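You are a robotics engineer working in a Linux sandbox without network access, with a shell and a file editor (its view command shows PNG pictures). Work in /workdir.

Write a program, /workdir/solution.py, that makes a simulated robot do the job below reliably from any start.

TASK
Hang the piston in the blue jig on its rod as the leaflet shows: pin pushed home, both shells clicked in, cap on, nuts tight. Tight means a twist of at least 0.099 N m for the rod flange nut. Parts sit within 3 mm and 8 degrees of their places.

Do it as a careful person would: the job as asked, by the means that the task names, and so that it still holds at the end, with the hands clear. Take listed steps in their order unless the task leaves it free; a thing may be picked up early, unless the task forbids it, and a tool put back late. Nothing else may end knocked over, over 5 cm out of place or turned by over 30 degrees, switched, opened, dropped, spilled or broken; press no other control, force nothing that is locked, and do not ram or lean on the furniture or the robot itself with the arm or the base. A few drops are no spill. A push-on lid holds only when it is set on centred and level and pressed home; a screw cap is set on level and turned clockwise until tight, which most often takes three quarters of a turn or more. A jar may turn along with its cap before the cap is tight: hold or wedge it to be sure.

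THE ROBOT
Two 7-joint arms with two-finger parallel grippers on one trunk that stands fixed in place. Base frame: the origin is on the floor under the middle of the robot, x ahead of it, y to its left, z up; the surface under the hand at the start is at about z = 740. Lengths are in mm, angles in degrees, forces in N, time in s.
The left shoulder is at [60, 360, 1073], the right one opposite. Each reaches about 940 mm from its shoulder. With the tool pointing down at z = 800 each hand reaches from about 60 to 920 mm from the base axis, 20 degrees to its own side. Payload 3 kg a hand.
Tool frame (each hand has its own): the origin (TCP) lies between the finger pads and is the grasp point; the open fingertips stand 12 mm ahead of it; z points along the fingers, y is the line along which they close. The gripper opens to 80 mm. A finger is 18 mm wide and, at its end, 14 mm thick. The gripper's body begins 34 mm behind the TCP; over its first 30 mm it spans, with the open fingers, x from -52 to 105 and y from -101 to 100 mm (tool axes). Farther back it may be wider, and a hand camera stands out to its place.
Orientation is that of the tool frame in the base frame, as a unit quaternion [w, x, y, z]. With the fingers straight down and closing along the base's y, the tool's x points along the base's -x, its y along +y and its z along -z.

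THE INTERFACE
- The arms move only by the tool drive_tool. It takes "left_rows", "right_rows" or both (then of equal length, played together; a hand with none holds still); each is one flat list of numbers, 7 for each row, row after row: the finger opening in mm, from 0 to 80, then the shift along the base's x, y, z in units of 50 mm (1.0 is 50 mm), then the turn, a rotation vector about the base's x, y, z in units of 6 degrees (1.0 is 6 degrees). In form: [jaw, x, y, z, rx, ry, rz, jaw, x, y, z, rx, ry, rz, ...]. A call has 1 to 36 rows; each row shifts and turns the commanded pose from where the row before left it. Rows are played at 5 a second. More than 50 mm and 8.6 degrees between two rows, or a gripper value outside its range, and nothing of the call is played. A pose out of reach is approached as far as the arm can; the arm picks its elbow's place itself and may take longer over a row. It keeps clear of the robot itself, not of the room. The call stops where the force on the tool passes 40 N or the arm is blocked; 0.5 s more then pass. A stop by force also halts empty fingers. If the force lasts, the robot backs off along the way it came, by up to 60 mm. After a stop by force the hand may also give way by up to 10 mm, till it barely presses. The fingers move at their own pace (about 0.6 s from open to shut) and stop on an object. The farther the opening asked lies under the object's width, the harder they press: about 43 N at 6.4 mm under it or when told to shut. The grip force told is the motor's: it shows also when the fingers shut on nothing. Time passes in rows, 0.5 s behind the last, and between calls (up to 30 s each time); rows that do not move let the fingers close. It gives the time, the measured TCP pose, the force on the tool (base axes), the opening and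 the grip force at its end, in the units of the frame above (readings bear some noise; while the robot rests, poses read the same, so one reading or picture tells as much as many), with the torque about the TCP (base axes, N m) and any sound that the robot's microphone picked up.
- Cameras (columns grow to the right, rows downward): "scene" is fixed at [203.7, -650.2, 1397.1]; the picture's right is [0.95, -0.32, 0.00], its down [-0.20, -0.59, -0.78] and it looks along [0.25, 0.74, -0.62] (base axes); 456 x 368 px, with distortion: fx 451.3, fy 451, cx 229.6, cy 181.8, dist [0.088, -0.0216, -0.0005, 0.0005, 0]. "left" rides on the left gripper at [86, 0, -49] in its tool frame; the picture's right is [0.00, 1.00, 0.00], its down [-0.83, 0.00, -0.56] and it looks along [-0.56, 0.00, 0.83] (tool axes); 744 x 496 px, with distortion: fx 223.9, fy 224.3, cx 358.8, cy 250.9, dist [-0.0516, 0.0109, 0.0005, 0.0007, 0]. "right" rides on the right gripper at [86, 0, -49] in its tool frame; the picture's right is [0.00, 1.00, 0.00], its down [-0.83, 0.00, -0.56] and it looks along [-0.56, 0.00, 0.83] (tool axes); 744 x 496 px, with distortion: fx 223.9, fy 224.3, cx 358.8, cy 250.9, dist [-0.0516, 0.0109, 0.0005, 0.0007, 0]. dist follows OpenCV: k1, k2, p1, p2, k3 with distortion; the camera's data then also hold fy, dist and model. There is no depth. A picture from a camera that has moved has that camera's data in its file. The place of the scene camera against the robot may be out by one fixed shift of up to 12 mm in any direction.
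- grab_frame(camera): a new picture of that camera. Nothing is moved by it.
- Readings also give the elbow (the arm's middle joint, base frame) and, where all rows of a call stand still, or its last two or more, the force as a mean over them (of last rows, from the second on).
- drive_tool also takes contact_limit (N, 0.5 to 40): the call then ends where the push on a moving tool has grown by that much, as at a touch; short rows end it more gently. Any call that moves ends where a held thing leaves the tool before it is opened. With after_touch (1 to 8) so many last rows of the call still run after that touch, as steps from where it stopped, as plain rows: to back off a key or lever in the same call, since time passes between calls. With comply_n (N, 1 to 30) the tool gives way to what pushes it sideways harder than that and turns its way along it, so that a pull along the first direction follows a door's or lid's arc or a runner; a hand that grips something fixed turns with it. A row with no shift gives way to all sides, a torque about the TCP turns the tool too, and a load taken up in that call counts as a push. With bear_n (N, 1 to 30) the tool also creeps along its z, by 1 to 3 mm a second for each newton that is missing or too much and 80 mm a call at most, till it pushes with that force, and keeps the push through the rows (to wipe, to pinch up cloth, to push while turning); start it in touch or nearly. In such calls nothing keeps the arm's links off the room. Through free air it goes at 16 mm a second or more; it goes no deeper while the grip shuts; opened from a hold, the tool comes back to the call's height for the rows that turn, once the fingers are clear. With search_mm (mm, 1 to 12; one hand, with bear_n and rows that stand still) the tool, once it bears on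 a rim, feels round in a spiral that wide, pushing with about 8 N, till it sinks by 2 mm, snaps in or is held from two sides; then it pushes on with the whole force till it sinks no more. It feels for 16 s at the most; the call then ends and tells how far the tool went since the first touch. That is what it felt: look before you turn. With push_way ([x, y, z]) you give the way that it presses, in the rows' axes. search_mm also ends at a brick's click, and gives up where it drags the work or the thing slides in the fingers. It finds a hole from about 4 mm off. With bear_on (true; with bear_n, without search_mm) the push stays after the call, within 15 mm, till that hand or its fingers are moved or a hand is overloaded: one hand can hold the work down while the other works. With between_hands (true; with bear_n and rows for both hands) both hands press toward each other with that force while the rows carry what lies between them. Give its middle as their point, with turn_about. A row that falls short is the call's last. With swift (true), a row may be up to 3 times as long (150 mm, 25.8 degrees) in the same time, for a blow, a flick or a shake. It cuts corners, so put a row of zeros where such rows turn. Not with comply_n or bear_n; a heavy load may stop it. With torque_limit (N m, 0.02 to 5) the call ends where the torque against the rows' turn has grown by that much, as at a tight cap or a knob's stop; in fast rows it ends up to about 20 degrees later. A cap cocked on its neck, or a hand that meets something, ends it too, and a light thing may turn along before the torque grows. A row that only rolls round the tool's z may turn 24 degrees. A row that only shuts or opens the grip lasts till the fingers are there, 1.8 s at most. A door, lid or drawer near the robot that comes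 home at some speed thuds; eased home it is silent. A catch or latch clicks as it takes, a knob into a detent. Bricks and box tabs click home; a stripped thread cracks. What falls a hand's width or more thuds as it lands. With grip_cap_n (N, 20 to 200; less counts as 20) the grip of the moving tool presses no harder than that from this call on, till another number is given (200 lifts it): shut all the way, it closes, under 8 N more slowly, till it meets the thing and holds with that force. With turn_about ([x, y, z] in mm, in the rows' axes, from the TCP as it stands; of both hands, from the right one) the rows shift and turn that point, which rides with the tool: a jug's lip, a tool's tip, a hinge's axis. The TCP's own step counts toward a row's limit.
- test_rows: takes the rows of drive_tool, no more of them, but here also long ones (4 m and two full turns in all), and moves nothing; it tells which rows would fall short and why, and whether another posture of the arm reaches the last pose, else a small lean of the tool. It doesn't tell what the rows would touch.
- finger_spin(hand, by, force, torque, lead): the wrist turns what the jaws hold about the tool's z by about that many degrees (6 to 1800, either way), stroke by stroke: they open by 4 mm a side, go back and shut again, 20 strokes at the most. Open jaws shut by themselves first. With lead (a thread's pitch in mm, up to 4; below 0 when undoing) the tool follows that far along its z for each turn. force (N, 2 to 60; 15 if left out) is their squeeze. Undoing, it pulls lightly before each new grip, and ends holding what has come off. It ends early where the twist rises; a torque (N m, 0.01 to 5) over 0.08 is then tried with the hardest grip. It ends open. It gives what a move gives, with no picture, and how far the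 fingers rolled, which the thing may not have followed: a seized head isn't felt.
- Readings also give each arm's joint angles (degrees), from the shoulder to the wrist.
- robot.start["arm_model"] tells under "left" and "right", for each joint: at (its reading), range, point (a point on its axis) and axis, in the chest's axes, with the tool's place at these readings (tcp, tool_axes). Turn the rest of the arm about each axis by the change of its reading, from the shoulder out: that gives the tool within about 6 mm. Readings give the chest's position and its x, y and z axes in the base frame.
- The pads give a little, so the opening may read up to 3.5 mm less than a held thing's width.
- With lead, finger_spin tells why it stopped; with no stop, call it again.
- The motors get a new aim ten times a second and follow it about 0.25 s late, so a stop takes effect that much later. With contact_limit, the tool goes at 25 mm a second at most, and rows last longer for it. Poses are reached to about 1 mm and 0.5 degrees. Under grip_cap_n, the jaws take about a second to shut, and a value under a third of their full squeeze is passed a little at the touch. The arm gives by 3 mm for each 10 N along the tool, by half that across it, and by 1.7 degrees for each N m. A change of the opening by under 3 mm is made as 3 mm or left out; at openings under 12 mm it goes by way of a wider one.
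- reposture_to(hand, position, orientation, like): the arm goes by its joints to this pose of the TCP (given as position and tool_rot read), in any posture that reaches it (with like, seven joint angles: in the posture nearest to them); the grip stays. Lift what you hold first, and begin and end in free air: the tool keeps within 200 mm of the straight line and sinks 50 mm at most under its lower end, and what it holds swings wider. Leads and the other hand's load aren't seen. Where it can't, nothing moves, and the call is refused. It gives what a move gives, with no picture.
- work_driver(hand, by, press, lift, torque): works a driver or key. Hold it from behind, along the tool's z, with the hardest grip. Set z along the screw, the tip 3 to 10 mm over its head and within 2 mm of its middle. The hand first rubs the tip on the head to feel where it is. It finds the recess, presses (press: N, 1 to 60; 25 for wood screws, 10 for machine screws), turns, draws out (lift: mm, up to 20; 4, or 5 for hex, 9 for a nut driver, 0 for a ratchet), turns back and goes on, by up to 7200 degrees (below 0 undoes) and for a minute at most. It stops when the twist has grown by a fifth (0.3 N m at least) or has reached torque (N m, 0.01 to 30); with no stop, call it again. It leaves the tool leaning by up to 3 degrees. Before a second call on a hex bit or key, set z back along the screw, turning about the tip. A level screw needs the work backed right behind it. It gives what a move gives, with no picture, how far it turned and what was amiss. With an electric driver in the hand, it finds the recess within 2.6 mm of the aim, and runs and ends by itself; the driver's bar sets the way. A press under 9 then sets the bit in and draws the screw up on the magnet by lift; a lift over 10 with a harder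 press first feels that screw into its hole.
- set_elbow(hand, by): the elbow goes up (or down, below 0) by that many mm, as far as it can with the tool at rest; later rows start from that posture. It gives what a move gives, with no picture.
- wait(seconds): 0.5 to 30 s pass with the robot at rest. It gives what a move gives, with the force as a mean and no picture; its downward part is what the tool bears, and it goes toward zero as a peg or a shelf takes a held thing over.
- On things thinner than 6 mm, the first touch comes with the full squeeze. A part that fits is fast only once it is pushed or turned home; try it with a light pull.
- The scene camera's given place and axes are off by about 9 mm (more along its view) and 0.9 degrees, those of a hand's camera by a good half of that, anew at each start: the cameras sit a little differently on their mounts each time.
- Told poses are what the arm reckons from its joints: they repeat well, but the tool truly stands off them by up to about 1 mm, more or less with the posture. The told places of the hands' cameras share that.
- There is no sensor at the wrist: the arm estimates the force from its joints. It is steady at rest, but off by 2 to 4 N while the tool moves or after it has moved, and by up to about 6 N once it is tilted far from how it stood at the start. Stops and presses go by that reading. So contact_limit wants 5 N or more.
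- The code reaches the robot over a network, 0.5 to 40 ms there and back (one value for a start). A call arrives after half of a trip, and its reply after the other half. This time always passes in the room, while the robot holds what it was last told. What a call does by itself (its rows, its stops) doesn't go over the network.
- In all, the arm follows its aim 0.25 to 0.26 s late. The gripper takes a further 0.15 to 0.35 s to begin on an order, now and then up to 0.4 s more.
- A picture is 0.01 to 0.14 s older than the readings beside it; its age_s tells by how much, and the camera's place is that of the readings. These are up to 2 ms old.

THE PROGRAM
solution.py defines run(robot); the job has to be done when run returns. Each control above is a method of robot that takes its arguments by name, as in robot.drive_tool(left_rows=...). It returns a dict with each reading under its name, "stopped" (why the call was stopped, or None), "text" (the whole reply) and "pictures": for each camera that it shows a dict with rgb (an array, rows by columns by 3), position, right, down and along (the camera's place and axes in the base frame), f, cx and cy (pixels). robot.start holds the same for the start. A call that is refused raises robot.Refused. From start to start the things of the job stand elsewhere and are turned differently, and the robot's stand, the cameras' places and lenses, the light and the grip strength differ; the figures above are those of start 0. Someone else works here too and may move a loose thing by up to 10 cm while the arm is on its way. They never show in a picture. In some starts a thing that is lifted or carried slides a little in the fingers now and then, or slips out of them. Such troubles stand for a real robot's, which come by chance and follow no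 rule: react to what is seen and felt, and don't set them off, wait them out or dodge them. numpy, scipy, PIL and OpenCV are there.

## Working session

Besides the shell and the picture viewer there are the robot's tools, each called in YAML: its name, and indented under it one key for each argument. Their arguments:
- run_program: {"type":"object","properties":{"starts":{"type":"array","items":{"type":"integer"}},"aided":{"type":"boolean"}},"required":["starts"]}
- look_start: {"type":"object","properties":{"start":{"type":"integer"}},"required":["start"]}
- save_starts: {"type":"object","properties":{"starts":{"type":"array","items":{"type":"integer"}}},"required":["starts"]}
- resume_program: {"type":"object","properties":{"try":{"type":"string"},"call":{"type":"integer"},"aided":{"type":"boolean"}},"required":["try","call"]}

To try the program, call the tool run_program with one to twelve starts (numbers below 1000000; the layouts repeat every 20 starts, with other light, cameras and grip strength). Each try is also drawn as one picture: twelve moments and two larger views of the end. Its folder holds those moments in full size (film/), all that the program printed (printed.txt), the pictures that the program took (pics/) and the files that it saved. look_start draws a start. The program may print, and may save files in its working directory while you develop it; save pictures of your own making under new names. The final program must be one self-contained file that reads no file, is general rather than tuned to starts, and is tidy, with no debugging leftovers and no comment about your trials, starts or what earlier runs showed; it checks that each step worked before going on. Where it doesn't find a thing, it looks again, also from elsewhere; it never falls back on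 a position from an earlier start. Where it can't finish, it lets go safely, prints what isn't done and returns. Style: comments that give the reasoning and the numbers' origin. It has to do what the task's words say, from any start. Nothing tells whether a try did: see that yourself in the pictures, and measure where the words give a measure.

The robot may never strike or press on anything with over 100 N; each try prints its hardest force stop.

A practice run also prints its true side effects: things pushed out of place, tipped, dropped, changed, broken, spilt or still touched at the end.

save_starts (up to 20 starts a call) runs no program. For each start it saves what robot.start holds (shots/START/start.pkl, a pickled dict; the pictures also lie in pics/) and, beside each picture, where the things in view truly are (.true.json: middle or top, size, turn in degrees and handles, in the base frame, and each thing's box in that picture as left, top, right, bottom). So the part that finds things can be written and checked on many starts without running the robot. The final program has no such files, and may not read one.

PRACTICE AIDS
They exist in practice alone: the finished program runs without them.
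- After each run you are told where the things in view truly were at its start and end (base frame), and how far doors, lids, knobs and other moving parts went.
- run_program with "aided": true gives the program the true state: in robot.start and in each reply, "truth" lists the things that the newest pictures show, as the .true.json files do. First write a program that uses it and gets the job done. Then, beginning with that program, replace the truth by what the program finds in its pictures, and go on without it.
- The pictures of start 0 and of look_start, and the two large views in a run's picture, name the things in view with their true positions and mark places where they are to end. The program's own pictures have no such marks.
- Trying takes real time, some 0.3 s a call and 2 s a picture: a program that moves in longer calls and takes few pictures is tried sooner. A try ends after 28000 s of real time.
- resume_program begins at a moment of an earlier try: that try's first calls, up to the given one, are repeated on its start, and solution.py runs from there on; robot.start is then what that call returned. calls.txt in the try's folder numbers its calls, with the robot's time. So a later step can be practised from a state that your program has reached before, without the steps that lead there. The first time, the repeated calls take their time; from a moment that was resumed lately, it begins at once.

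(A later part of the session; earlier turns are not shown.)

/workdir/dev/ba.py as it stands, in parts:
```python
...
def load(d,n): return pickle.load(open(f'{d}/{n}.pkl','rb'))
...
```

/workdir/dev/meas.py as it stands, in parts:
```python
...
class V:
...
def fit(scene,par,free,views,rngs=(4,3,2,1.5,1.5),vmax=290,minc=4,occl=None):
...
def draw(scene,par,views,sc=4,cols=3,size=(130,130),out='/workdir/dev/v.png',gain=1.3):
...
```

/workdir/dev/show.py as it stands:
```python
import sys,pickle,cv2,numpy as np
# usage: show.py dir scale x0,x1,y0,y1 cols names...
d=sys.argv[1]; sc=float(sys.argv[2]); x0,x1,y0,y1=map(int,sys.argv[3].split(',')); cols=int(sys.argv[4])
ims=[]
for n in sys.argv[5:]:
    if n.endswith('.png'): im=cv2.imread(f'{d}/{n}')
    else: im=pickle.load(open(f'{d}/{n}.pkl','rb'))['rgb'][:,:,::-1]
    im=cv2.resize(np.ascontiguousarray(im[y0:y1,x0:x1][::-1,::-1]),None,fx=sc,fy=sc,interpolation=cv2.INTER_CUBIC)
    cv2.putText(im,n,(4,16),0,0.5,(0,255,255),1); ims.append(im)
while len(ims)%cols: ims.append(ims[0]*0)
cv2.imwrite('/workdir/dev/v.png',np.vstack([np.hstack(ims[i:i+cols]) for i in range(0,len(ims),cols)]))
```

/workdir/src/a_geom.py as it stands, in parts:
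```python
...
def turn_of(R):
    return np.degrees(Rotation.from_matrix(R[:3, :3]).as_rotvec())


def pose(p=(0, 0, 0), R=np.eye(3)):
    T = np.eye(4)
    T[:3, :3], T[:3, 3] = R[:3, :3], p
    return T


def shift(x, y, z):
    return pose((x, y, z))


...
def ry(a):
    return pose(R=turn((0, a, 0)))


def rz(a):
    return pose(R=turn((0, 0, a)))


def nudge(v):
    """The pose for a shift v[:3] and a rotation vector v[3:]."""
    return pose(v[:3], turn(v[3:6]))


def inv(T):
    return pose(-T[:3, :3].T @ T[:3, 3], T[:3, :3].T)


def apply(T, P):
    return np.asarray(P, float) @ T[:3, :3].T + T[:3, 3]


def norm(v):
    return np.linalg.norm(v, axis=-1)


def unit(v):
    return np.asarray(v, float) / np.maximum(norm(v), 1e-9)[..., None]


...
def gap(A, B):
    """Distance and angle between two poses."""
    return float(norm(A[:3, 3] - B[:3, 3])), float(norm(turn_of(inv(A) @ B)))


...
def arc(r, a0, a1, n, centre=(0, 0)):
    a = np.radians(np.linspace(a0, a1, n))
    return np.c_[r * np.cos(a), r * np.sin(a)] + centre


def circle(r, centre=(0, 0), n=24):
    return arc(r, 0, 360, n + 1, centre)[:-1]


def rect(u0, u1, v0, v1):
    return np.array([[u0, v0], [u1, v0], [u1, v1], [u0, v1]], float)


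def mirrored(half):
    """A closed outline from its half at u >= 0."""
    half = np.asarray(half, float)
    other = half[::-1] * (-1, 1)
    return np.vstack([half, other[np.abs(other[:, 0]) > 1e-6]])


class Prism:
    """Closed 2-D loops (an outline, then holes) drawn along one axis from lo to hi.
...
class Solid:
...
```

View /workdir/dev/v.png

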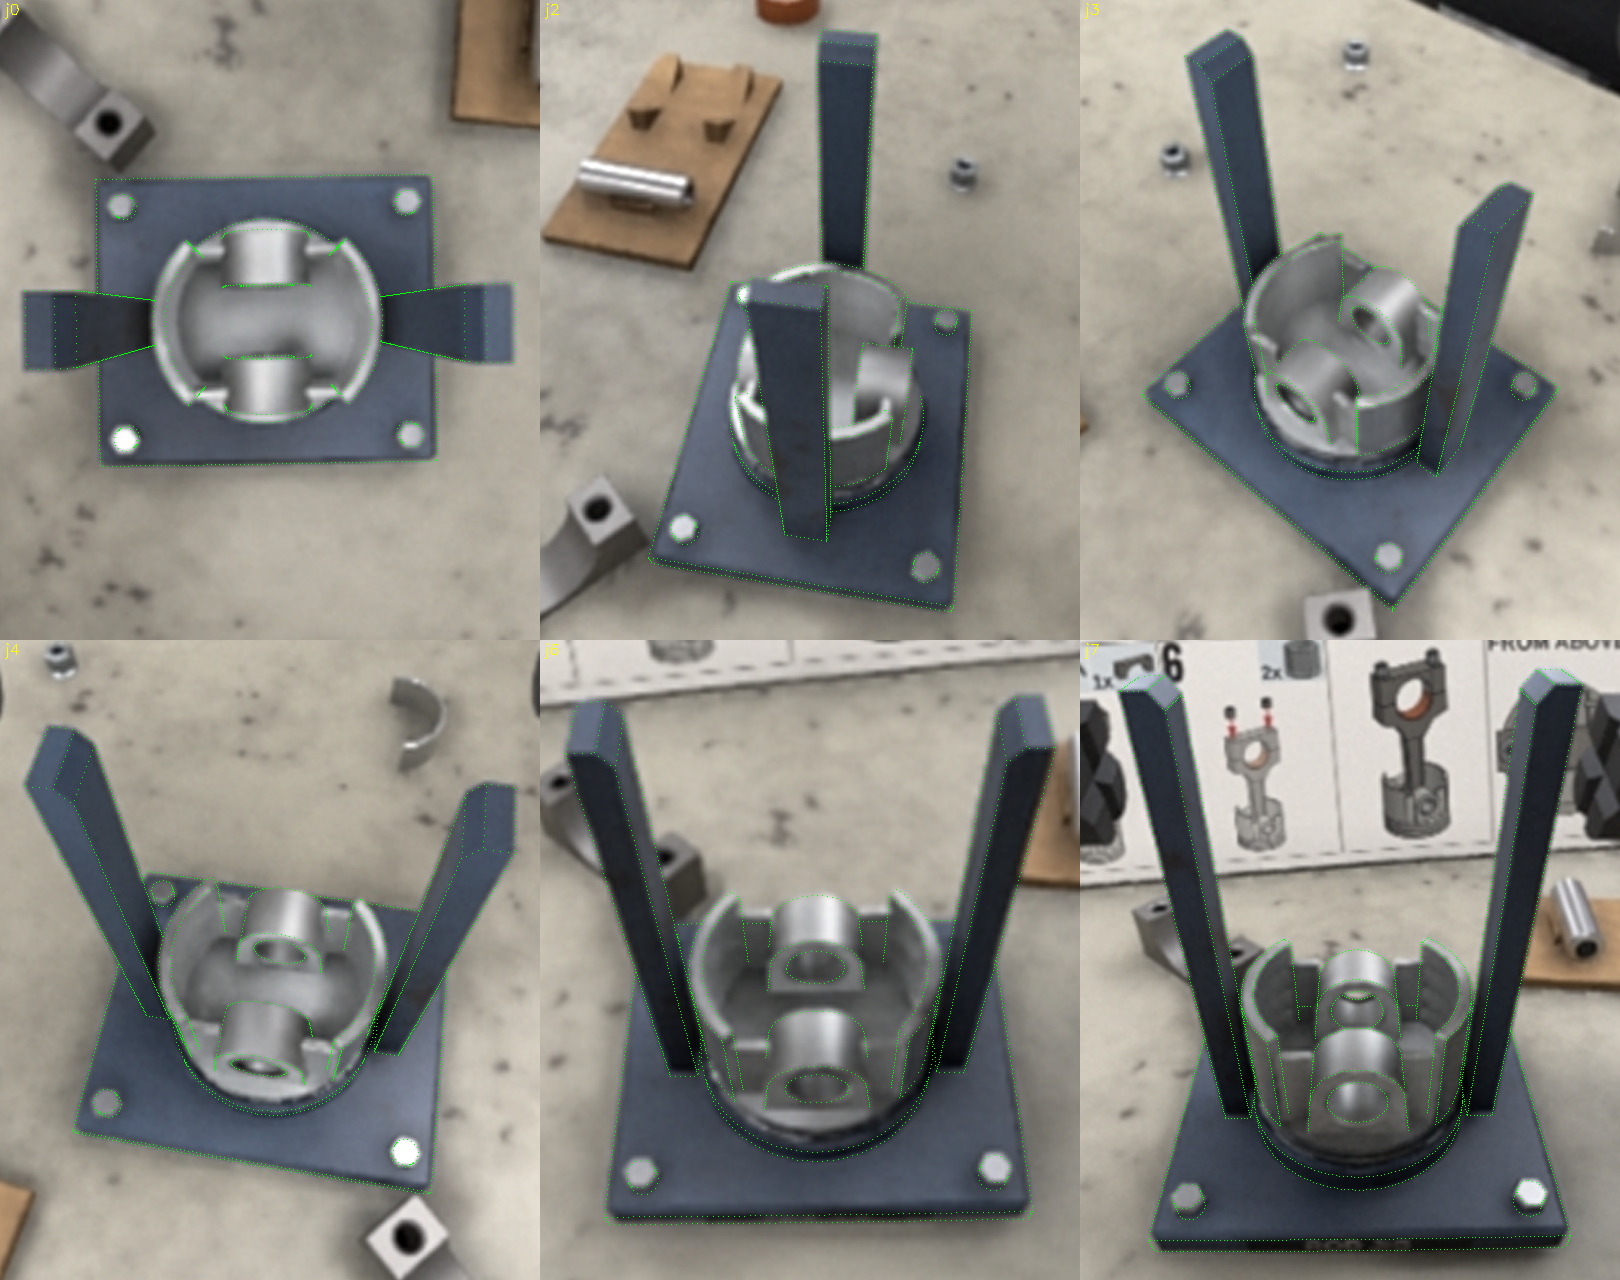

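```bash
cd /workdir; cat > dev/m_rod.py <<'E'
from meas import *
from functools import lru_cache
d='runs/004_start0'; views=[V(d,n) for n in 'rod rod_a rod_b rod_c j0 j6'.split()]
J=pickle.load(open('dev/jig.pkl','rb')); C=nudge([J['c%d'%i] for i in range(6)])
# rod frame: x thickness, y width, z from the small end to the big end
par=dict(x=345,y=146,z=751.5,a=24.5,L=112,R=22.5,w=38.5,s1=19,y2=21,s2=26,y3=11,s3=41,t=11,st=7,y4=8,ro=13.5,ri=9.25,sy=30.5,sr=3.7,sl=38.5,ft=2,tw=11)
@lru_cache(50)
def solid(t):
    p=dict(t); L=p['L']
    big=mirrored(np.vstack([arc(p['R'],-90,0,9,(0,L)),[[p['w'],L],[p['w'],L-p['s1']],[p['y2'],L-p['s2']],[p['y3'],L-p['s3']]]]))
    fl=np.array([[p['y3'],L-p['s3']],[p['y4'],11],[p['y4']-p['ft'],12],[p['y3']-p['ft'],L-p['s3']]])
    return Solid(Prism(0,-p['t'],p['t'],big),Prism(0,-p['tw'],p['tw'],circle(p['ro']),circle(p['ri'])),
      Prism(0,-p['st'],p['st'],fl),Prism(0,-p['st'],p['st'],fl*(-1,1)),Prism(0,-2,2,mirrored([[p['y3']-1,L-p['s3']],[p['y4']-1,11]]),drawn=False),
      *[Prism(2,L,L+p['sl'],circle(p['sr'],(0,k*p['sy']),16)) for k in(1,-1)])
def scene(p,v):
    S=solid(tuple((k,x) for k,x in p.items() if k not in 'x y z a'.split()))
    return S, inv(v.T0@C)@shift(p['x'],p['y'],p['z'])@rz(p['a'])@ry(90)
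par=fit(scene,par,'x y z a'.split(),views,(8,5,3))
par=fit(scene,par,list(par),views,(3,2,1.5))
draw(scene,par,views[:3],sc=4,size=(135,160),out='dev/v1.png')
# cap: frame with origin at the bore centre, z toward its back
views=[V(d,n) for n in 'cap cap_b j0 j1 j2 j3 j4 j5 rod_c'.split()]
par=dict(x=593,y=78,z=768.5,a=-42,R=22.5,w=38.5,h=28,t=11,sy=30.5,hr=4.5)
@lru_cache(50)
def solid(t):
    p=dict(t)
    return Solid(Prism(0,-p['t'],p['t'],mirrored(np.vstack([arc(p['R'],90,0,9),[[p['w'],0],[p['w'],p['h']]]]))),
      *[Prism(2,-0.01,0,circle(p['hr'],(0,k*p['sy']),16)) for k in(1,-1)])
def scene(p,v):
    S=solid(tuple((k,x) for k,x in p.items() if k not in 'x y z a'.split()))
    return S, inv(v.T0@C)@shift(p['x'],p['y'],p['z'])@rz(p['a'])@ry(180)
par=fit(scene,par,'x y z a'.split(),views,(8,5,3))
par=fit(scene,par,list(par),views,(3,2,1.5))
draw(scene,par,[views[1],views[0],views[-1]],sc=6,size=(90,70),out='dev/v2.png')
cv2.imwrite('dev/v.png',np.vstack([cv2.imread('dev/v1.png'),cv2.imread('dev/v2.png')]))
E
time python3 dev/m_rod.py
```

```text
8 5099 0.656
5 5002 0.517
3 4927 0.47
{'x': 344.6, 'y': 146.79, 'z': 751.4, 'a': 23.87}
3 4944 0.338
2 4844 0.305
1.5 4779 0.294
{'x': 344.74, 'y': 146.97, 'z': 752.21, 'a': 23.83, 'L': 111.98, 'R': 22.47, 'w': 38.41, 's1': 19.78, 'y2': 21.22, 's2': 26.61, 'y3': 11.33, 's3': 41.77, 't': 10.54, 'st': 6.77, 'y4': 8.11, 'ro': 13.5, 'ri': 9.32, 'sy': 29.93, 'sr': 3.74, 'sl': 36.87, 'ft': 2.49, 'tw': 10.15}
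8 2601 0.411
5 2586 0.37
3 2568 0.352
{'x': 593.7, 'y': 77.91, 'z': 768.38, 'a': -42.44}
3 2574 0.285
2 2587 0.28
1.5 2580 0.272
{'x': 593.67, 'y': 77.89, 'z': 768.41, 'a': -42.45, 'R': 22.51, 'w': 38.34, 'h': 28.39, 't': 10.81, 'sy': 30.07, 'hr': 4.89}
real	0m2.861s
user	0m4.205s
sys	0m0.216s
```

View /workdir/dev/v.png

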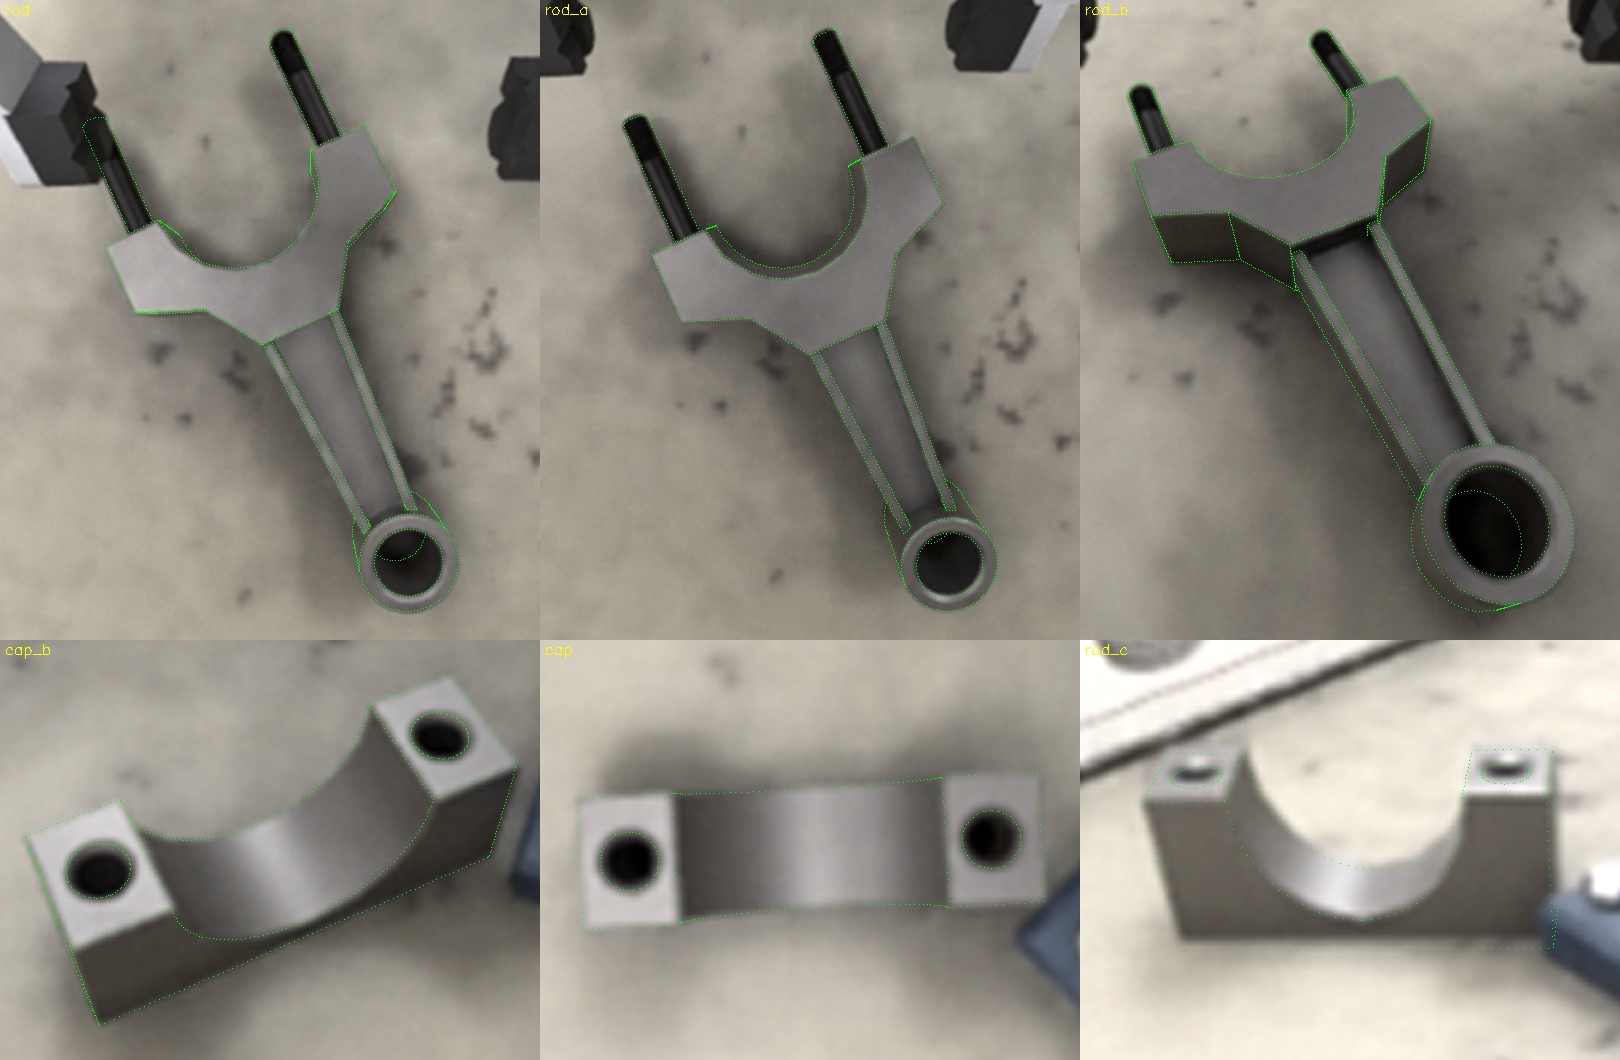

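```bash
cd /workdir; cat > dev/m_brd.py <<'E'
from meas import *
from functools import lru_cache
d='runs/003_start0'; views=[V(d,n) for n in 'pin pin_b pin_c nut_c'.split()]
for v in views: v.hand='right'
views+=[V('runs/004_start0',n) for n in ('j1','j2','j5')]
J=pickle.load(open('dev/jig.pkl','rb')); CL=nudge([J['c%d'%i] for i in range(6)])
par=dict(x=610,y=-153,z=740.4,a=-6,w=40,l=75,h=8,py=40,pz=17,pr=9,pl=28,px=0,cy=-35,cx=22,ct=5,c_in=6,c_out=25,ch=21,ri=5.5,c0=0,c1=0,c2=0,c3=0,c4=0,c5=0)
@lru_cache(50)
def solid(t):
    p=dict(t)
    W=[np.array([[p['cy']+k*p['c_in'],p['h']],[p['cy']+k*p['c_out'],p['h']],[p['cy']+k*p['c_out'],p['ch']]]) for k in(1,-1)]
    return Solid(Prism(2,0,p['h'],rect(-p['w'],p['w'],-p['l'],p['l'])),Prism(0,p['px']-p['pl'],p['px']+p['pl'],circle(p['pr'],(p['py'],p['pz'])),circle(p['ri'],(p['py'],p['pz']))),
      *[Prism(0,k*p['cx']-p['ct'],k*p['cx']+p['ct'],w) for k in(1,-1) for w in W])
def scene(p,v):
    S=solid(tuple((k,x) for k,x in p.items() if k not in 'x y z a c0 c1 c2 c3 c4 c5'.split()))
    C=CL if v.hand=='left' else nudge([p['c%d'%i] for i in range(6)])
    return S, inv(v.T0@C)@shift(p['x'],p['y'],p['z'])@rz(p['a'])
par=fit(scene,par,'x y a c0 c1 c2 c5'.split(),views,(10,7,5,3))
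par=fit(scene,par,'cy cx c_out ch ct c_in'.split(),views,(7,5,3))
par=fit(scene,par,[k for k in par if k not in('w','l')],views,(3,2,1.5))
CR=nudge([par['c%d'%i] for i in range(6)])
draw(scene,par,views[:3],sc=4,size=(135,90),out='dev/v1.png',gain=1.6)
views=[V(d,n) for n in 'cu cu_b'.split()]
par=dict(x=574,y=-307,z=749,a=143,R=22.5,r=20.5,t=9,e=90)
def scene(p,v):
    S=Solid(Prism(0,-p['t'],p['t'],np.vstack([arc(p['R'],-90-p['e'],-90+p['e'],13),arc(p['r'],-90+p['e'],-90-p['e'],13)])))
    return S, inv(v.T0@CR)@shift(p['x'],p['y'],p['z'])@rz(p['a'])@ry(90)
import io,contextlib
par['a']=-53; par['x']=576.5; par['y']=-309
par=fit(scene,par,'x y z a'.split(),views,(10,7,5,3))
par=fit(scene,par,list(par),views,(3,2,1.5))
draw(scene,par,views,sc=6,size=(90,70),out='dev/v2.png',gain=1.6,cols=2)
views=[V(d,n) for n in 'nut nut_b nut_c'.split()]
par=dict(x=453,y=-159,z=740,a=-152,R=7.5,h=12,r=3.7,f=7.5,fh=1.5)
def scene(p,v):
    S=Solid(Prism(2,p['fh'],p['h'],circle(p['R'],n=6)[:,::-1],circle(p['r'])),Prism(2,0,p['fh'],circle(p['f'])))
    return S, inv(v.T0@CR)@shift(p['x'],p['y'],p['z'])@rz(p['a'])
par=fit(scene,par,'x y z a'.split(),views,(5,3))
par=fit(scene,par,list(par),views,(2,1.5))
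draw(scene,par,views[2:],sc=10,size=(54,42),out='dev/v3.png',gain=1.6,cols=1)
cv2.imwrite('dev/v.png',np.vstack([cv2.imread('dev/v1.png'),np.hstack([cv2.imread('dev/v2.png'),cv2.imread('dev/v3.png')])]))
E
time python3 dev/m_brd.py | grep "{"
```

```text
{'x': 611.07, 'y': -153.95, 'a': -6.1, 'c0': -3.17, 'c1': 4.73, 'c2': -10.58, 'c5': 0.0}
{'cy': -35.38, 'cx': 22.26, 'c_out': 26.01, 'ch': 21.91, 'ct': 5.0, 'c_in': 4.61}
{'x': 610.99, 'y': -154.54, 'z': 740.19, 'a': -5.96, 'h': 6.91, 'py': 40.39, 'pz': 16.34, 'pr': 8.64, 'pl': 27.42, 'px': 0.1, 'cy': -35.39, 'cx': 22.07, 'ct': 5.0, 'c_in': 4.03, 'c_out': 25.91, 'ch': 21.62, 'ri': 5.23, 'c0': -6.59, 'c1': 5.5, 'c2': -10.13, 'c3': 0.45, 'c4': 0.93, 'c5': 0.18}
{'x': 577.55, 'y': -310.59, 'z': 748.15, 'a': -55.59}
{'x': 577.41, 'y': -310.68, 'z': 748.37, 'a': -54.76, 'R': 22.5, 'r': 20.16, 't': 8.65, 'e': 88.43}
{'x': 453.33, 'y': -160.11, 'z': 739.6, 'a': -126.18}
{'x': 453.62, 'y': -160.24, 'z': 738.48, 'a': -120.12, 'R': 6.97, 'h': 13.04, 'r': 3.7, 'f': 6.29, 'fh': 0.07}
real	0m2.973s
user	0m4.687s
sys	0m0.161s
```

View /workdir/dev/v.png

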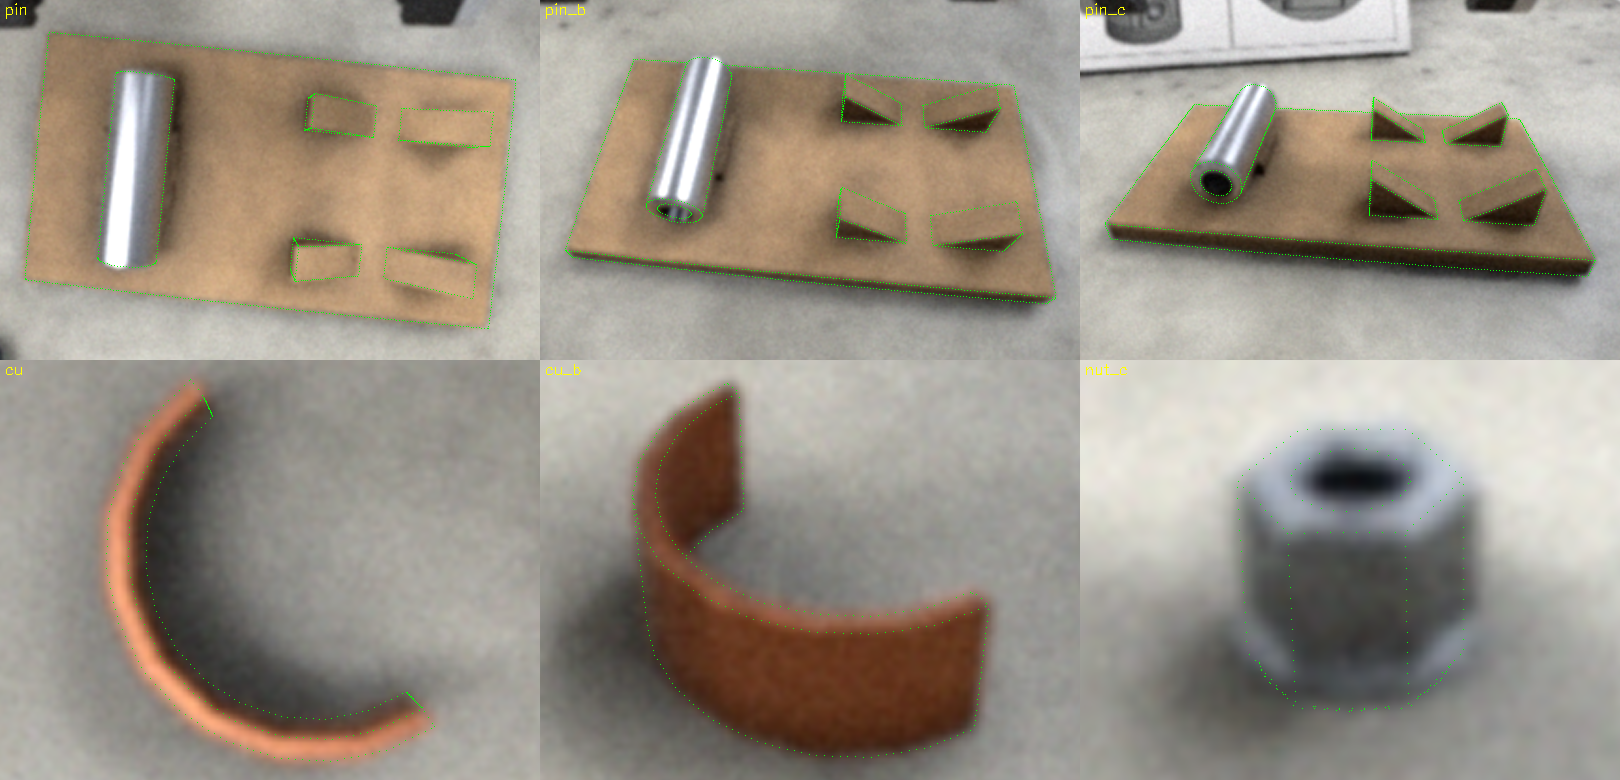

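```bash
cd /workdir; python3 - <<'E'
import pickle,cv2,numpy as np
L=lambda n:pickle.load(open(f'runs/004_start0/{n}.pkl','rb'))['rgb'][:,:,::-1]
def z(im,x0,x1,y0,y1,s): return cv2.resize(np.clip((im[y0:y1,x0:x1][::-1,::-1]/255.)**0.6*255,0,255).astype(np.uint8),None,fx=s,fy=s,interpolation=cv2.INTER_CUBIC)
a=np.hstack([z(L('ag_b'),430,560,300,430,5),z(L('ag_b'),160,290,300,430,5)])
b=np.hstack([z(L('g1'),300,430,200,300,5),z(L('g2r'),295,425,310,410,5)])
cv2.imwrite('dev/v.png',np.vstack([a,b]))
E
```

```text
(no output)
```

View /workdir/dev/v.png

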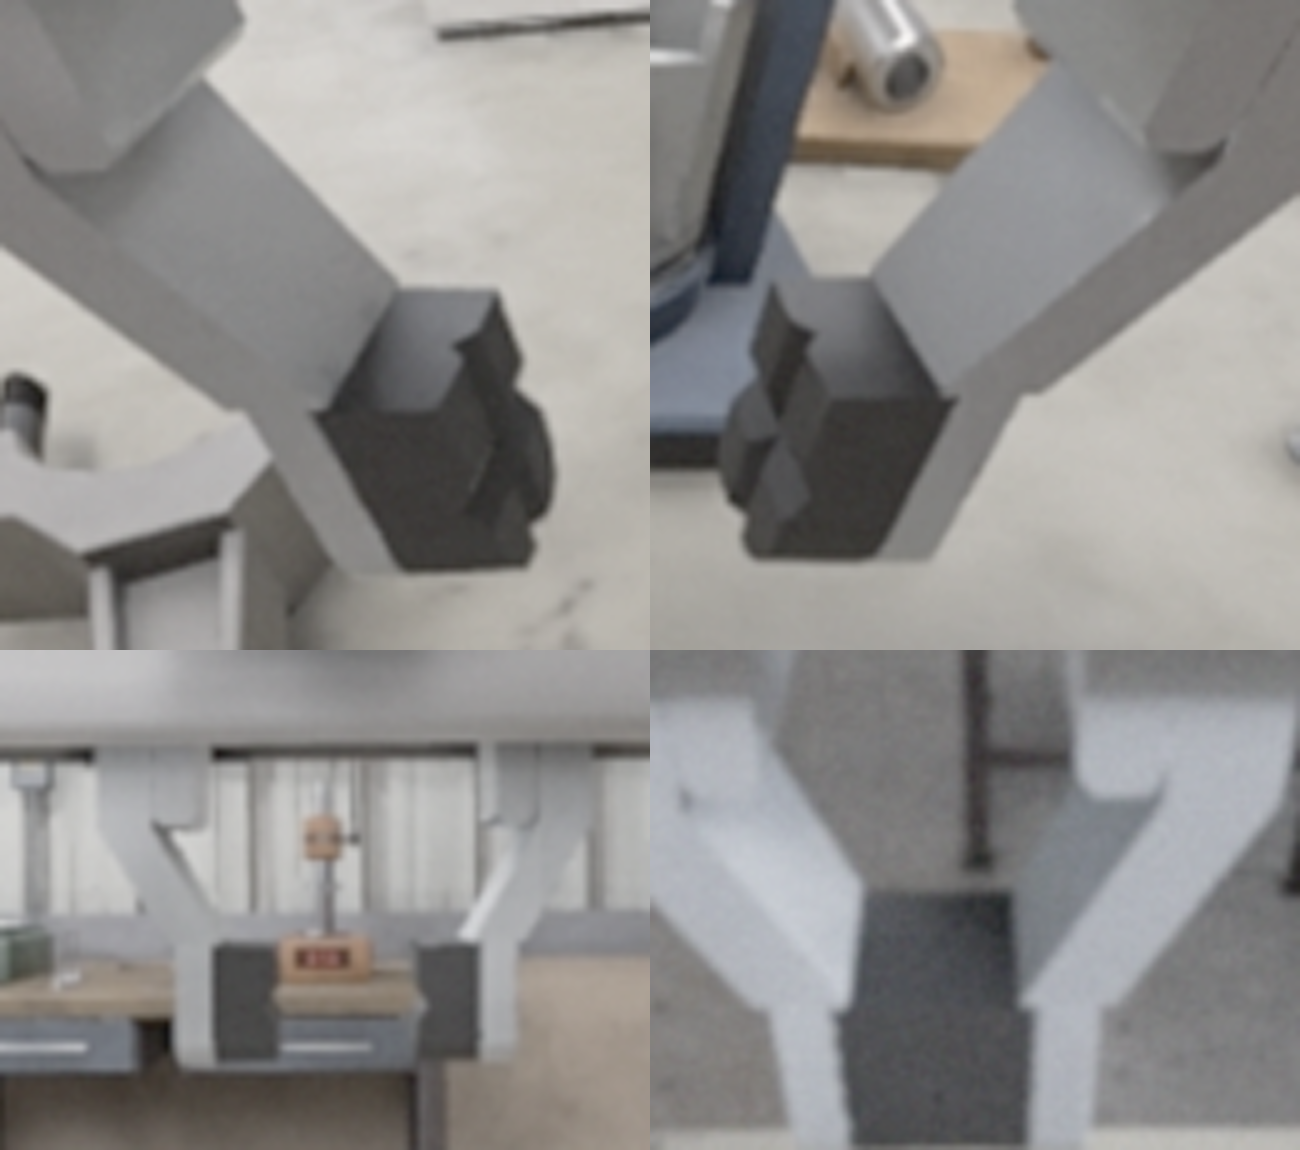

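```bash
cd /workdir; cat > src/c_kin.py <<'E'

# ---------------------------------------------------------------------------------------------
# Arm kinematics, from the arm model that the robot gives at the start
# ---------------------------------------------------------------------------------------------


class Chain:
    """Forward and inverse kinematics of one arm, for many postures at once."""

    def __init__(self, model, chest):
        self.at = np.array(model["at"], float)
        self.lo, self.hi = np.array(model["range"], float).T
        self.points = apply(chest, model["point"])
        self.axes = unit(np.array(model["axis"], float)) @ chest[:3, :3].T
        self.tool = chest @ pose(model["tcp"], squared(np.array(model["tool_axes"]).T))
        self.cross = np.cross(np.eye(3), self.axes[:, None])

    def forward(self, q):
        """Tool poses, and each joint's point and axis, for postures q (n x 7)."""
        a = np.radians(q - self.at)[:, :, None, None]
        turns = np.eye(3) + np.sin(a) * self.cross + (1 - np.cos(a)) * (self.cross @ self.cross)
        R, p = np.tile(np.eye(3), (len(q), 1, 1)), np.zeros((len(q), 3))
        points, axes = np.empty((2, len(q), 7, 3))
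        for j in range(7):
            points[:, j], axes[:, j] = R @ self.points[j] + p, R @ self.axes[j]
            R = R @ turns[:, j]
            p = points[:, j] - R @ self.points[j]
        T = np.tile(np.eye(4), (len(q), 1, 1))
        T[:, :3, :3], T[:, :3, 3] = R @ self.tool[:3, :3], R @ self.tool[:3, 3] + p
        return T, points, axes

    def strain(self, q):
        """How awkward postures are, and its slope: joints near their ends, a straight wrist."""
        u = (2 * q - self.lo - self.hi) / (self.hi - self.lo)
        straight = np.exp(-(q[:, 5] / 20) ** 2)
        cost = (u ** 8).sum(1) * 2 + 0.4 * (u[:, [0, 2, 4]] ** 2).sum(1) + straight
        slope = 16 * u ** 7
        slope[:, [0, 2, 4]] += 0.8 * u[:, [0, 2, 4]]
        slope *= 2 / (self.hi - self.lo)
        slope[:, 5] -= straight * q[:, 5] / 200
        return cost, slope

    def inverse(self, goals, q, rounds=45, ease=True):
        """Postures for the tool poses, from the seeds q, and which of them get there."""
        q = np.array(q, float)
        for k in range(rounds + 1):
            T, points, axes = self.forward(q)
            spin = Rotation.from_matrix(goals[:, :3, :3] @ T[:, :3, :3].transpose(0, 2, 1))
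            # 300 mm of shift weigh as much as one radian: about the length of a link.
            miss = np.c_[(goals[:, :3, 3] - T[:, :3, 3]) / 300, spin.as_rotvec()]
            if k == rounds:
                return q, norm(miss) < 0.004
            Jt = np.concatenate([np.cross(axes, T[:, None, :3, 3] - points) / 300, axes], 2)
            J = Jt.transpose(0, 2, 1)
            free = np.zeros_like(q)
            if ease and k < rounds - 6:
                free = np.clip(-25 * self.strain(q)[1], -0.15, 0.15)
            rest = miss[..., None] - J @ free[..., None]
            step = (Jt @ np.linalg.solve(J @ Jt + 0.002 * np.eye(6), rest))[..., 0] + free
            step /= np.maximum(1, np.abs(step).max(1, keepdims=True) / 0.4)
            q = np.clip(q + np.degrees(step), self.lo + 5, self.hi - 5)
E
cat >> src/a_geom.py <<'E'
E
python3 - <<'E'
s=open('/workdir/src/a_geom.py').read()
s=s.replace('''def inv(T):''','''def squared(M):
    """The rotation nearest to a matrix of rounded axes."""
    u, _, v = np.linalg.svd(np.asarray(M, float))
    return u @ v


def inv(T):''')
open('/workdir/src/a_geom.py','w').write(s)
E
cat > dev/lib1.py <<'E'

import pickle
DOWN=ry(180)
def flat(rows): return [float(x) for r in rows for x in r]
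class Bot:
    def __init__(s,robot):
        s.r=robot; s.last=robot.start; s.jaw={h:robot.start[h+'_width'] for h in('left','right')}
        st=robot.start if 'arm_model' in robot.start else None
        s.ch={h:Chain(ARM[h],shift(0,0,1073)) for h in('left','right')}
    def T(s,h):
        q=s.last[h+'_tool_rot']; return pose(s.last[h+'_position'],Rotation.from_quat([*q[1:],q[0]]).as_matrix())
    def q(s,h): return np.array(s.last[h+'_joint angles'])
    def say(s,h,tag,G=None):
        T=s.T(h); ex={k:v for k,v in s.last.items() if not k.startswith(('left','right','chest','text','pictures','stopped','truth','time'))}
        print(tag,h[0],np.round(T[:3,3],1).tolist(),'' if G is None else 'err %s %.1f'%((T[:3,3]-G[:3,3]).round(1).tolist(),gap(T,G)[1]),'F',s.last[h+'_wrist_force'],'M',s.last[h+'_ft_torque'],'w',s.last[h+'_width'],s.last[h+'_grasp_force'],'J',s.q(h).round().astype(int).tolist(),'t',s.last['time'],s.last['stopped'] or '',ex or '')
    def move(s,h,G,jaw=None,step=30,tn=8,tag='mv',hold=0,**kw):
        T=s.T(h)
        if jaw is not None: s.jaw[h]=jaw
        d=G[:3,3]-T[:3,3]; w=turn_of(G@inv(T)); n=max(1,int(np.ceil(max(norm(d)/step,norm(w)/tn))))
        rows=[[s.jaw[h],*(d/n/50),*(w/n/6)]]*n+[[s.jaw[h],0,0,0,0,0,0]]*hold
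        for i in range(0,len(rows),36):
            s.last=s.r.drive_tool(**{h+'_rows':flat(rows[i:i+36])},**kw)
            if s.last['stopped']: break
        s.say(h,tag,G); return s.last
    def by(s,h,d,**kw): return s.move(h,shift(*d)@s.T(h),**kw)
    def grip(s,h,jaw,n=1,**kw):
        s.jaw[h]=jaw; s.last=s.r.drive_tool(**{h+'_rows':[jaw,0,0,0,0,0,0]*n},**kw); s.say(h,'grip'); return s.last
    def ik(s,h,G):
        c=s.ch[h]; seeds=np.array([[a,10,b,120,e,50,f] for a,b in((0,0),(40,-30),(-20,40)) for e in(-70,0,70) for f in(-130,-45,50)],float)
        q,ok=c.inverse(np.tile(G,(len(seeds),1,1)),seeds); k=np.where(ok,c.strain(q)[0]+0.002*np.abs(q-s.q(h)).sum(1),99)
        return q[k.argmin()],k.min()
    def go(s,h,G,tag='go'):
        q,k=s.ik(h,G); r=Rotation.from_matrix(G[:3,:3]).as_quat()
        s.last=s.r.reposture_to(hand=h,position=G[:3,3].tolist(),orientation=[r[3],*r[:3]],like=q.tolist()); s.say(h,tag+' '+str(q.round().astype(int).tolist())+' %.2f'%k,G)
    def snap(s,name,h):
        p=s.r.grab_frame(camera=h)['pictures'][h]
        p['poses']={k:s.last[k] for k in s.last if k.endswith(('position','tool_rot','width'))}; p['hand']=h
        pickle.dump(p,open(name+'.pkl','wb'))
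def viewpose(t,R,d): return pose(np.array(t,float)-R[:3,:3]@(np.array([86,0,-49])+d*np.array([-0.5635,0,0.8261])),R)
JIG=shift(500.5,0,784)
E
python3 - <<'E'
import pickle
d=pickle.load(open('/workdir/shots/0/start.pkl','rb'))
open('/workdir/dev/lib1.py','a').write('ARM='+repr(d['arm_model'])+'\n')
E
cat > dev/e4.py <<'E'
def run(robot):
    b=Bot(robot)
    ROD=shift(344.7,146.9,751)@rz(23.85)@ry(90)
    e=32
    G=shift(0,0,57)@ry(90+e)     # tool in the rod's frame
    print(ROD@G, JIG@G)
    b.go('right',shift(450,-300,1000)@DOWN)
    P=ROD@G@shift(0,0,-5)
    b.move('left',shift(0,0,150)@P,jaw=45)
    b.move('left',shift(0,0,30)@P)
    b.snap('a0','left')
    b.move('left',P,contact_limit=8)
    b.grip('left',0)
    b.snap('a1','left')
    b.by('left',(0,0,60))
    b.snap('a2','left')
    b.move('left',shift(-50,100,220)@P)
    Q=JIG@G@shift(0,0,-5)
    b.go('left',shift(-80,0,100)@Q)
    b.snap('a3','left')
    b.move('left',shift(-60,0,50)@Q)
    b.move('left',shift(0,0,45)@Q)
    b.snap('a4','left')
    b.move('left',shift(0,0,45)@Q)
    b.move('left',shift(0,0,-5)@Q,contact_limit=10,step=4)
    b.snap('a5','left')
    b.grip('left',40)
    b.snap('a6','left')
    b.move('left',b.T('left')@shift(0,0,-50))
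    b.snap('a7','left')
E
cat src/a_geom.py src/c_kin.py dev/lib1.py dev/e4.py > solution.py
```

```text
(no output)
```

run_program:
  starts: [0]
  aided: true

```text
start 0: the program ran to its end; ended at 24 s after 22 calls; force stops 0; side effects: pr rod is still touched; picture: runs/005_start0/film.png
truly, at the start (base frame, mm): short connecting rod middle [406.0, 174.0, 751.0], turned -149.0 degrees; short wrist pin middle [614.0, -113.0, 757.0], turned -96.0 degrees; rod cap middle [593.0, 78.0, 754.0], turned -42.0 degrees; copper bearing shell middle [570.0, -300.0, 749.0], turned 143.0 degrees; silver bearing shell middle [342.0, 44.0, 749.0], turned 119.0 degrees; rod flange nut middle [326.0, -141.0, 746.0], turned -169.0 degrees; rod flange nut middle [453.0, -159.0, 746.0], turned -152.0 degrees; shell board middle [610.0, -153.0, 751.0], turned 174.0 degrees; leaflet middle [798.0, 22.0, 873.0], turned -82.0 degrees; new piston middle [500.0, 0.0, 779.0], turned -180.0 degrees; scrap tray middle [530.0, -430.0, 755.0], turned -90.0 degrees
truly, at the end (base frame, mm): short connecting rod middle [451.0, 0.0, 892.0], turned 0.0 degrees; short wrist pin middle [614.0, -113.0, 757.0], turned -96.0 degrees; rod cap middle [593.0, 78.0, 754.0], turned -42.0 degrees; copper bearing shell middle [570.0, -300.0, 749.0], turned 143.0 degrees; silver bearing shell middle [342.0, 44.0, 749.0], turned 119.0 degrees; rod flange nut middle [326.0, -141.0, 746.0], turned -169.0 degrees; rod flange nut middle [453.0, -159.0, 746.0], turned -152.0 degrees; new piston middle [500.0, 0.0, 779.0], turned 179.0 degrees; shell board middle [610.0, -153.0, 751.0], turned 174.0 degrees; scrap tray middle [530.0, -430.0, 755.0], turned -90.0 degrees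; leaflet middle [798.0, 22.0, 873.0], turned -82.0 degrees; wear plate middle [350.0, -545.0, 743.0], turned -90.0 degrees
-01  0.00000000e+00  8.48048096e-01  5.00500000e+02]
 [ 0.00000000e+00  1.00000000e+00  0.00000000e+00  0.00000000e+00]
 [-8.48048096e-01  0.00000000e+00 -5.29919264e-01  8.41000000e+02]
 [ 0.00000000e+00  0.00000000e+00  0.00000000e+00  1.00000000e+00]]
go [10, -21, -2, 152, -1, 49, 9] 0.39 r [450.0, -300.3, 999.9] err [0.0, -0.3, -0.1] 0.2 F [0.7, -1.0, -0.3] M [0.21, 0.03, 0.12] w 80.0 0.0 J [9, -21, 0, 152, 0, 49, 9] t 2.1  
mv l [399.1, 170.9, 905.7] err [-0.2, -0.1, 0.5] 0.3 F [-1.7, -1.5, 0.3] M [0.22, -0.21, 0.13] w 45.0 0.0 J [10, 2, 10, 142, 24, 62, 28] t 4.0  
mv l [399.4, 171.5, 784.7] err [0.1, 0.5, -0.5] 0.6 F [-1.8, -1.3, 0.8] M [0.27, -0.1, -0.07] w 45.0 0.1 J [10, 21, 11, 141, 27, 46, 22] t 5.6  
mv l [399.5, 170.5, 755.3] err [0.2, -0.5, 0.1] 0.5 F [-0.8, -0.3, 2.9] M [0.44, 0.2, 0.05] w 45.0 0.0 J [11, 26, 11, 139, 27, 42, 21] t 7.3  
grip l [399.3, 170.5, 755.3]  F [-1.1, -0.7, 0.5] M [0.33, 0.18, 0.07] w 22.8 42.7 J [11, 26, 11, 139, 26, 42, 21] t 9.2  
mv l [399.4, 170.8, 815.2] err [0.1, 0.3, -0.1] 0.1 F [-1.9, -1.8, -3.4] M [0.35, -0.02, 0.23] w 22.8 43.6 J [10, 16, 11, 142, 26, 49, 24] t 10.1  
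mv l [349.5, 270.8, 975.6] err [0.2, -0.2, 0.4] 0.1 F [-1.5, -1.6, -3.3] M [0.44, 0.0, 0.18] w 22.8 43.2 J [4, -18, 4, 152, 18, 76, 22] t 12.1  
go [-38, -58, 105, 152, 33, -5, 51] 2.22 l [415.8, 0.3, 943.7] err [-0.5, 0.3, 0.1] 0.3 F [0.5, 0.4, -3.0] M [-0.31, -0.25, 0.07] w 22.8 43.2 J [-38, -58, 105, 152, 33, -4, 52] t 15.7  
mv l [437.1, 0.2, 892.9] err [0.8, 0.2, -0.7] 0.3 F [0.3, 1.0, -2.8] M [-0.46, -0.24, 0.22] w 22.8 42.9 J [-49, -60, 115, 148, 32, -12, 54] t 16.8  
mv l [495.8, -1.1, 889.5] err [-0.5, -1.1, 0.9] 0.4 F [-0.1, 0.3, -1.9] M [-0.2, -0.2, 0.02] w 22.8 42.9 J [-62, -59, 118, 142, 28, -15, 52] t 17.7  
mv l [496.8, 1.3, 888.5] err [0.5, 1.3, -0.1] 0.3 F [0.0, 0.9, -2.7] M [-0.43, -0.21, -0.08] w 22.8 43.1 J [-62, -60, 118, 142, 28, -16, 52] t 18.5  
mv l [496.9, 0.4, 871.3] err [0.6, 0.4, 32.7] 0.3 F [0.7, -0.1, -2.3] M [-0.23, -0.17, 0.21] w 22.8 42.8 J [-64, -62, 120, 141, 28, -17, 54] t 20.5 stopped in row 7 (left hand): the force on the tool changed by as much as was asked; the commanded pose now lies on the row's line, as far along as the tool got 
grip l [496.6, 0.6, 870.9]  F [-0.1, 0.8, 1.9] M [-0.4, -0.13, 0.08] w 40.1 1.6 J [-64, -62, 120, 141, 28, -17, 54] t 22.6  
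mv l [453.5, 0.4, 898.0] err [-0.6, -0.2, 0.8] 0.4 F [-1.2, 1.1, -2.4] M [-0.3, -0.41, 0.0] w 40.4 2.6 J [-52, -60, 115, 147, 31, -12, 53] t 23.8
```

```bash
cd /workdir; python3 dev/show.py runs/005_start0 1.3 150,570,20,420 3 a1 a2 a3 a4 a5 a6
```

```text
(no output)
```

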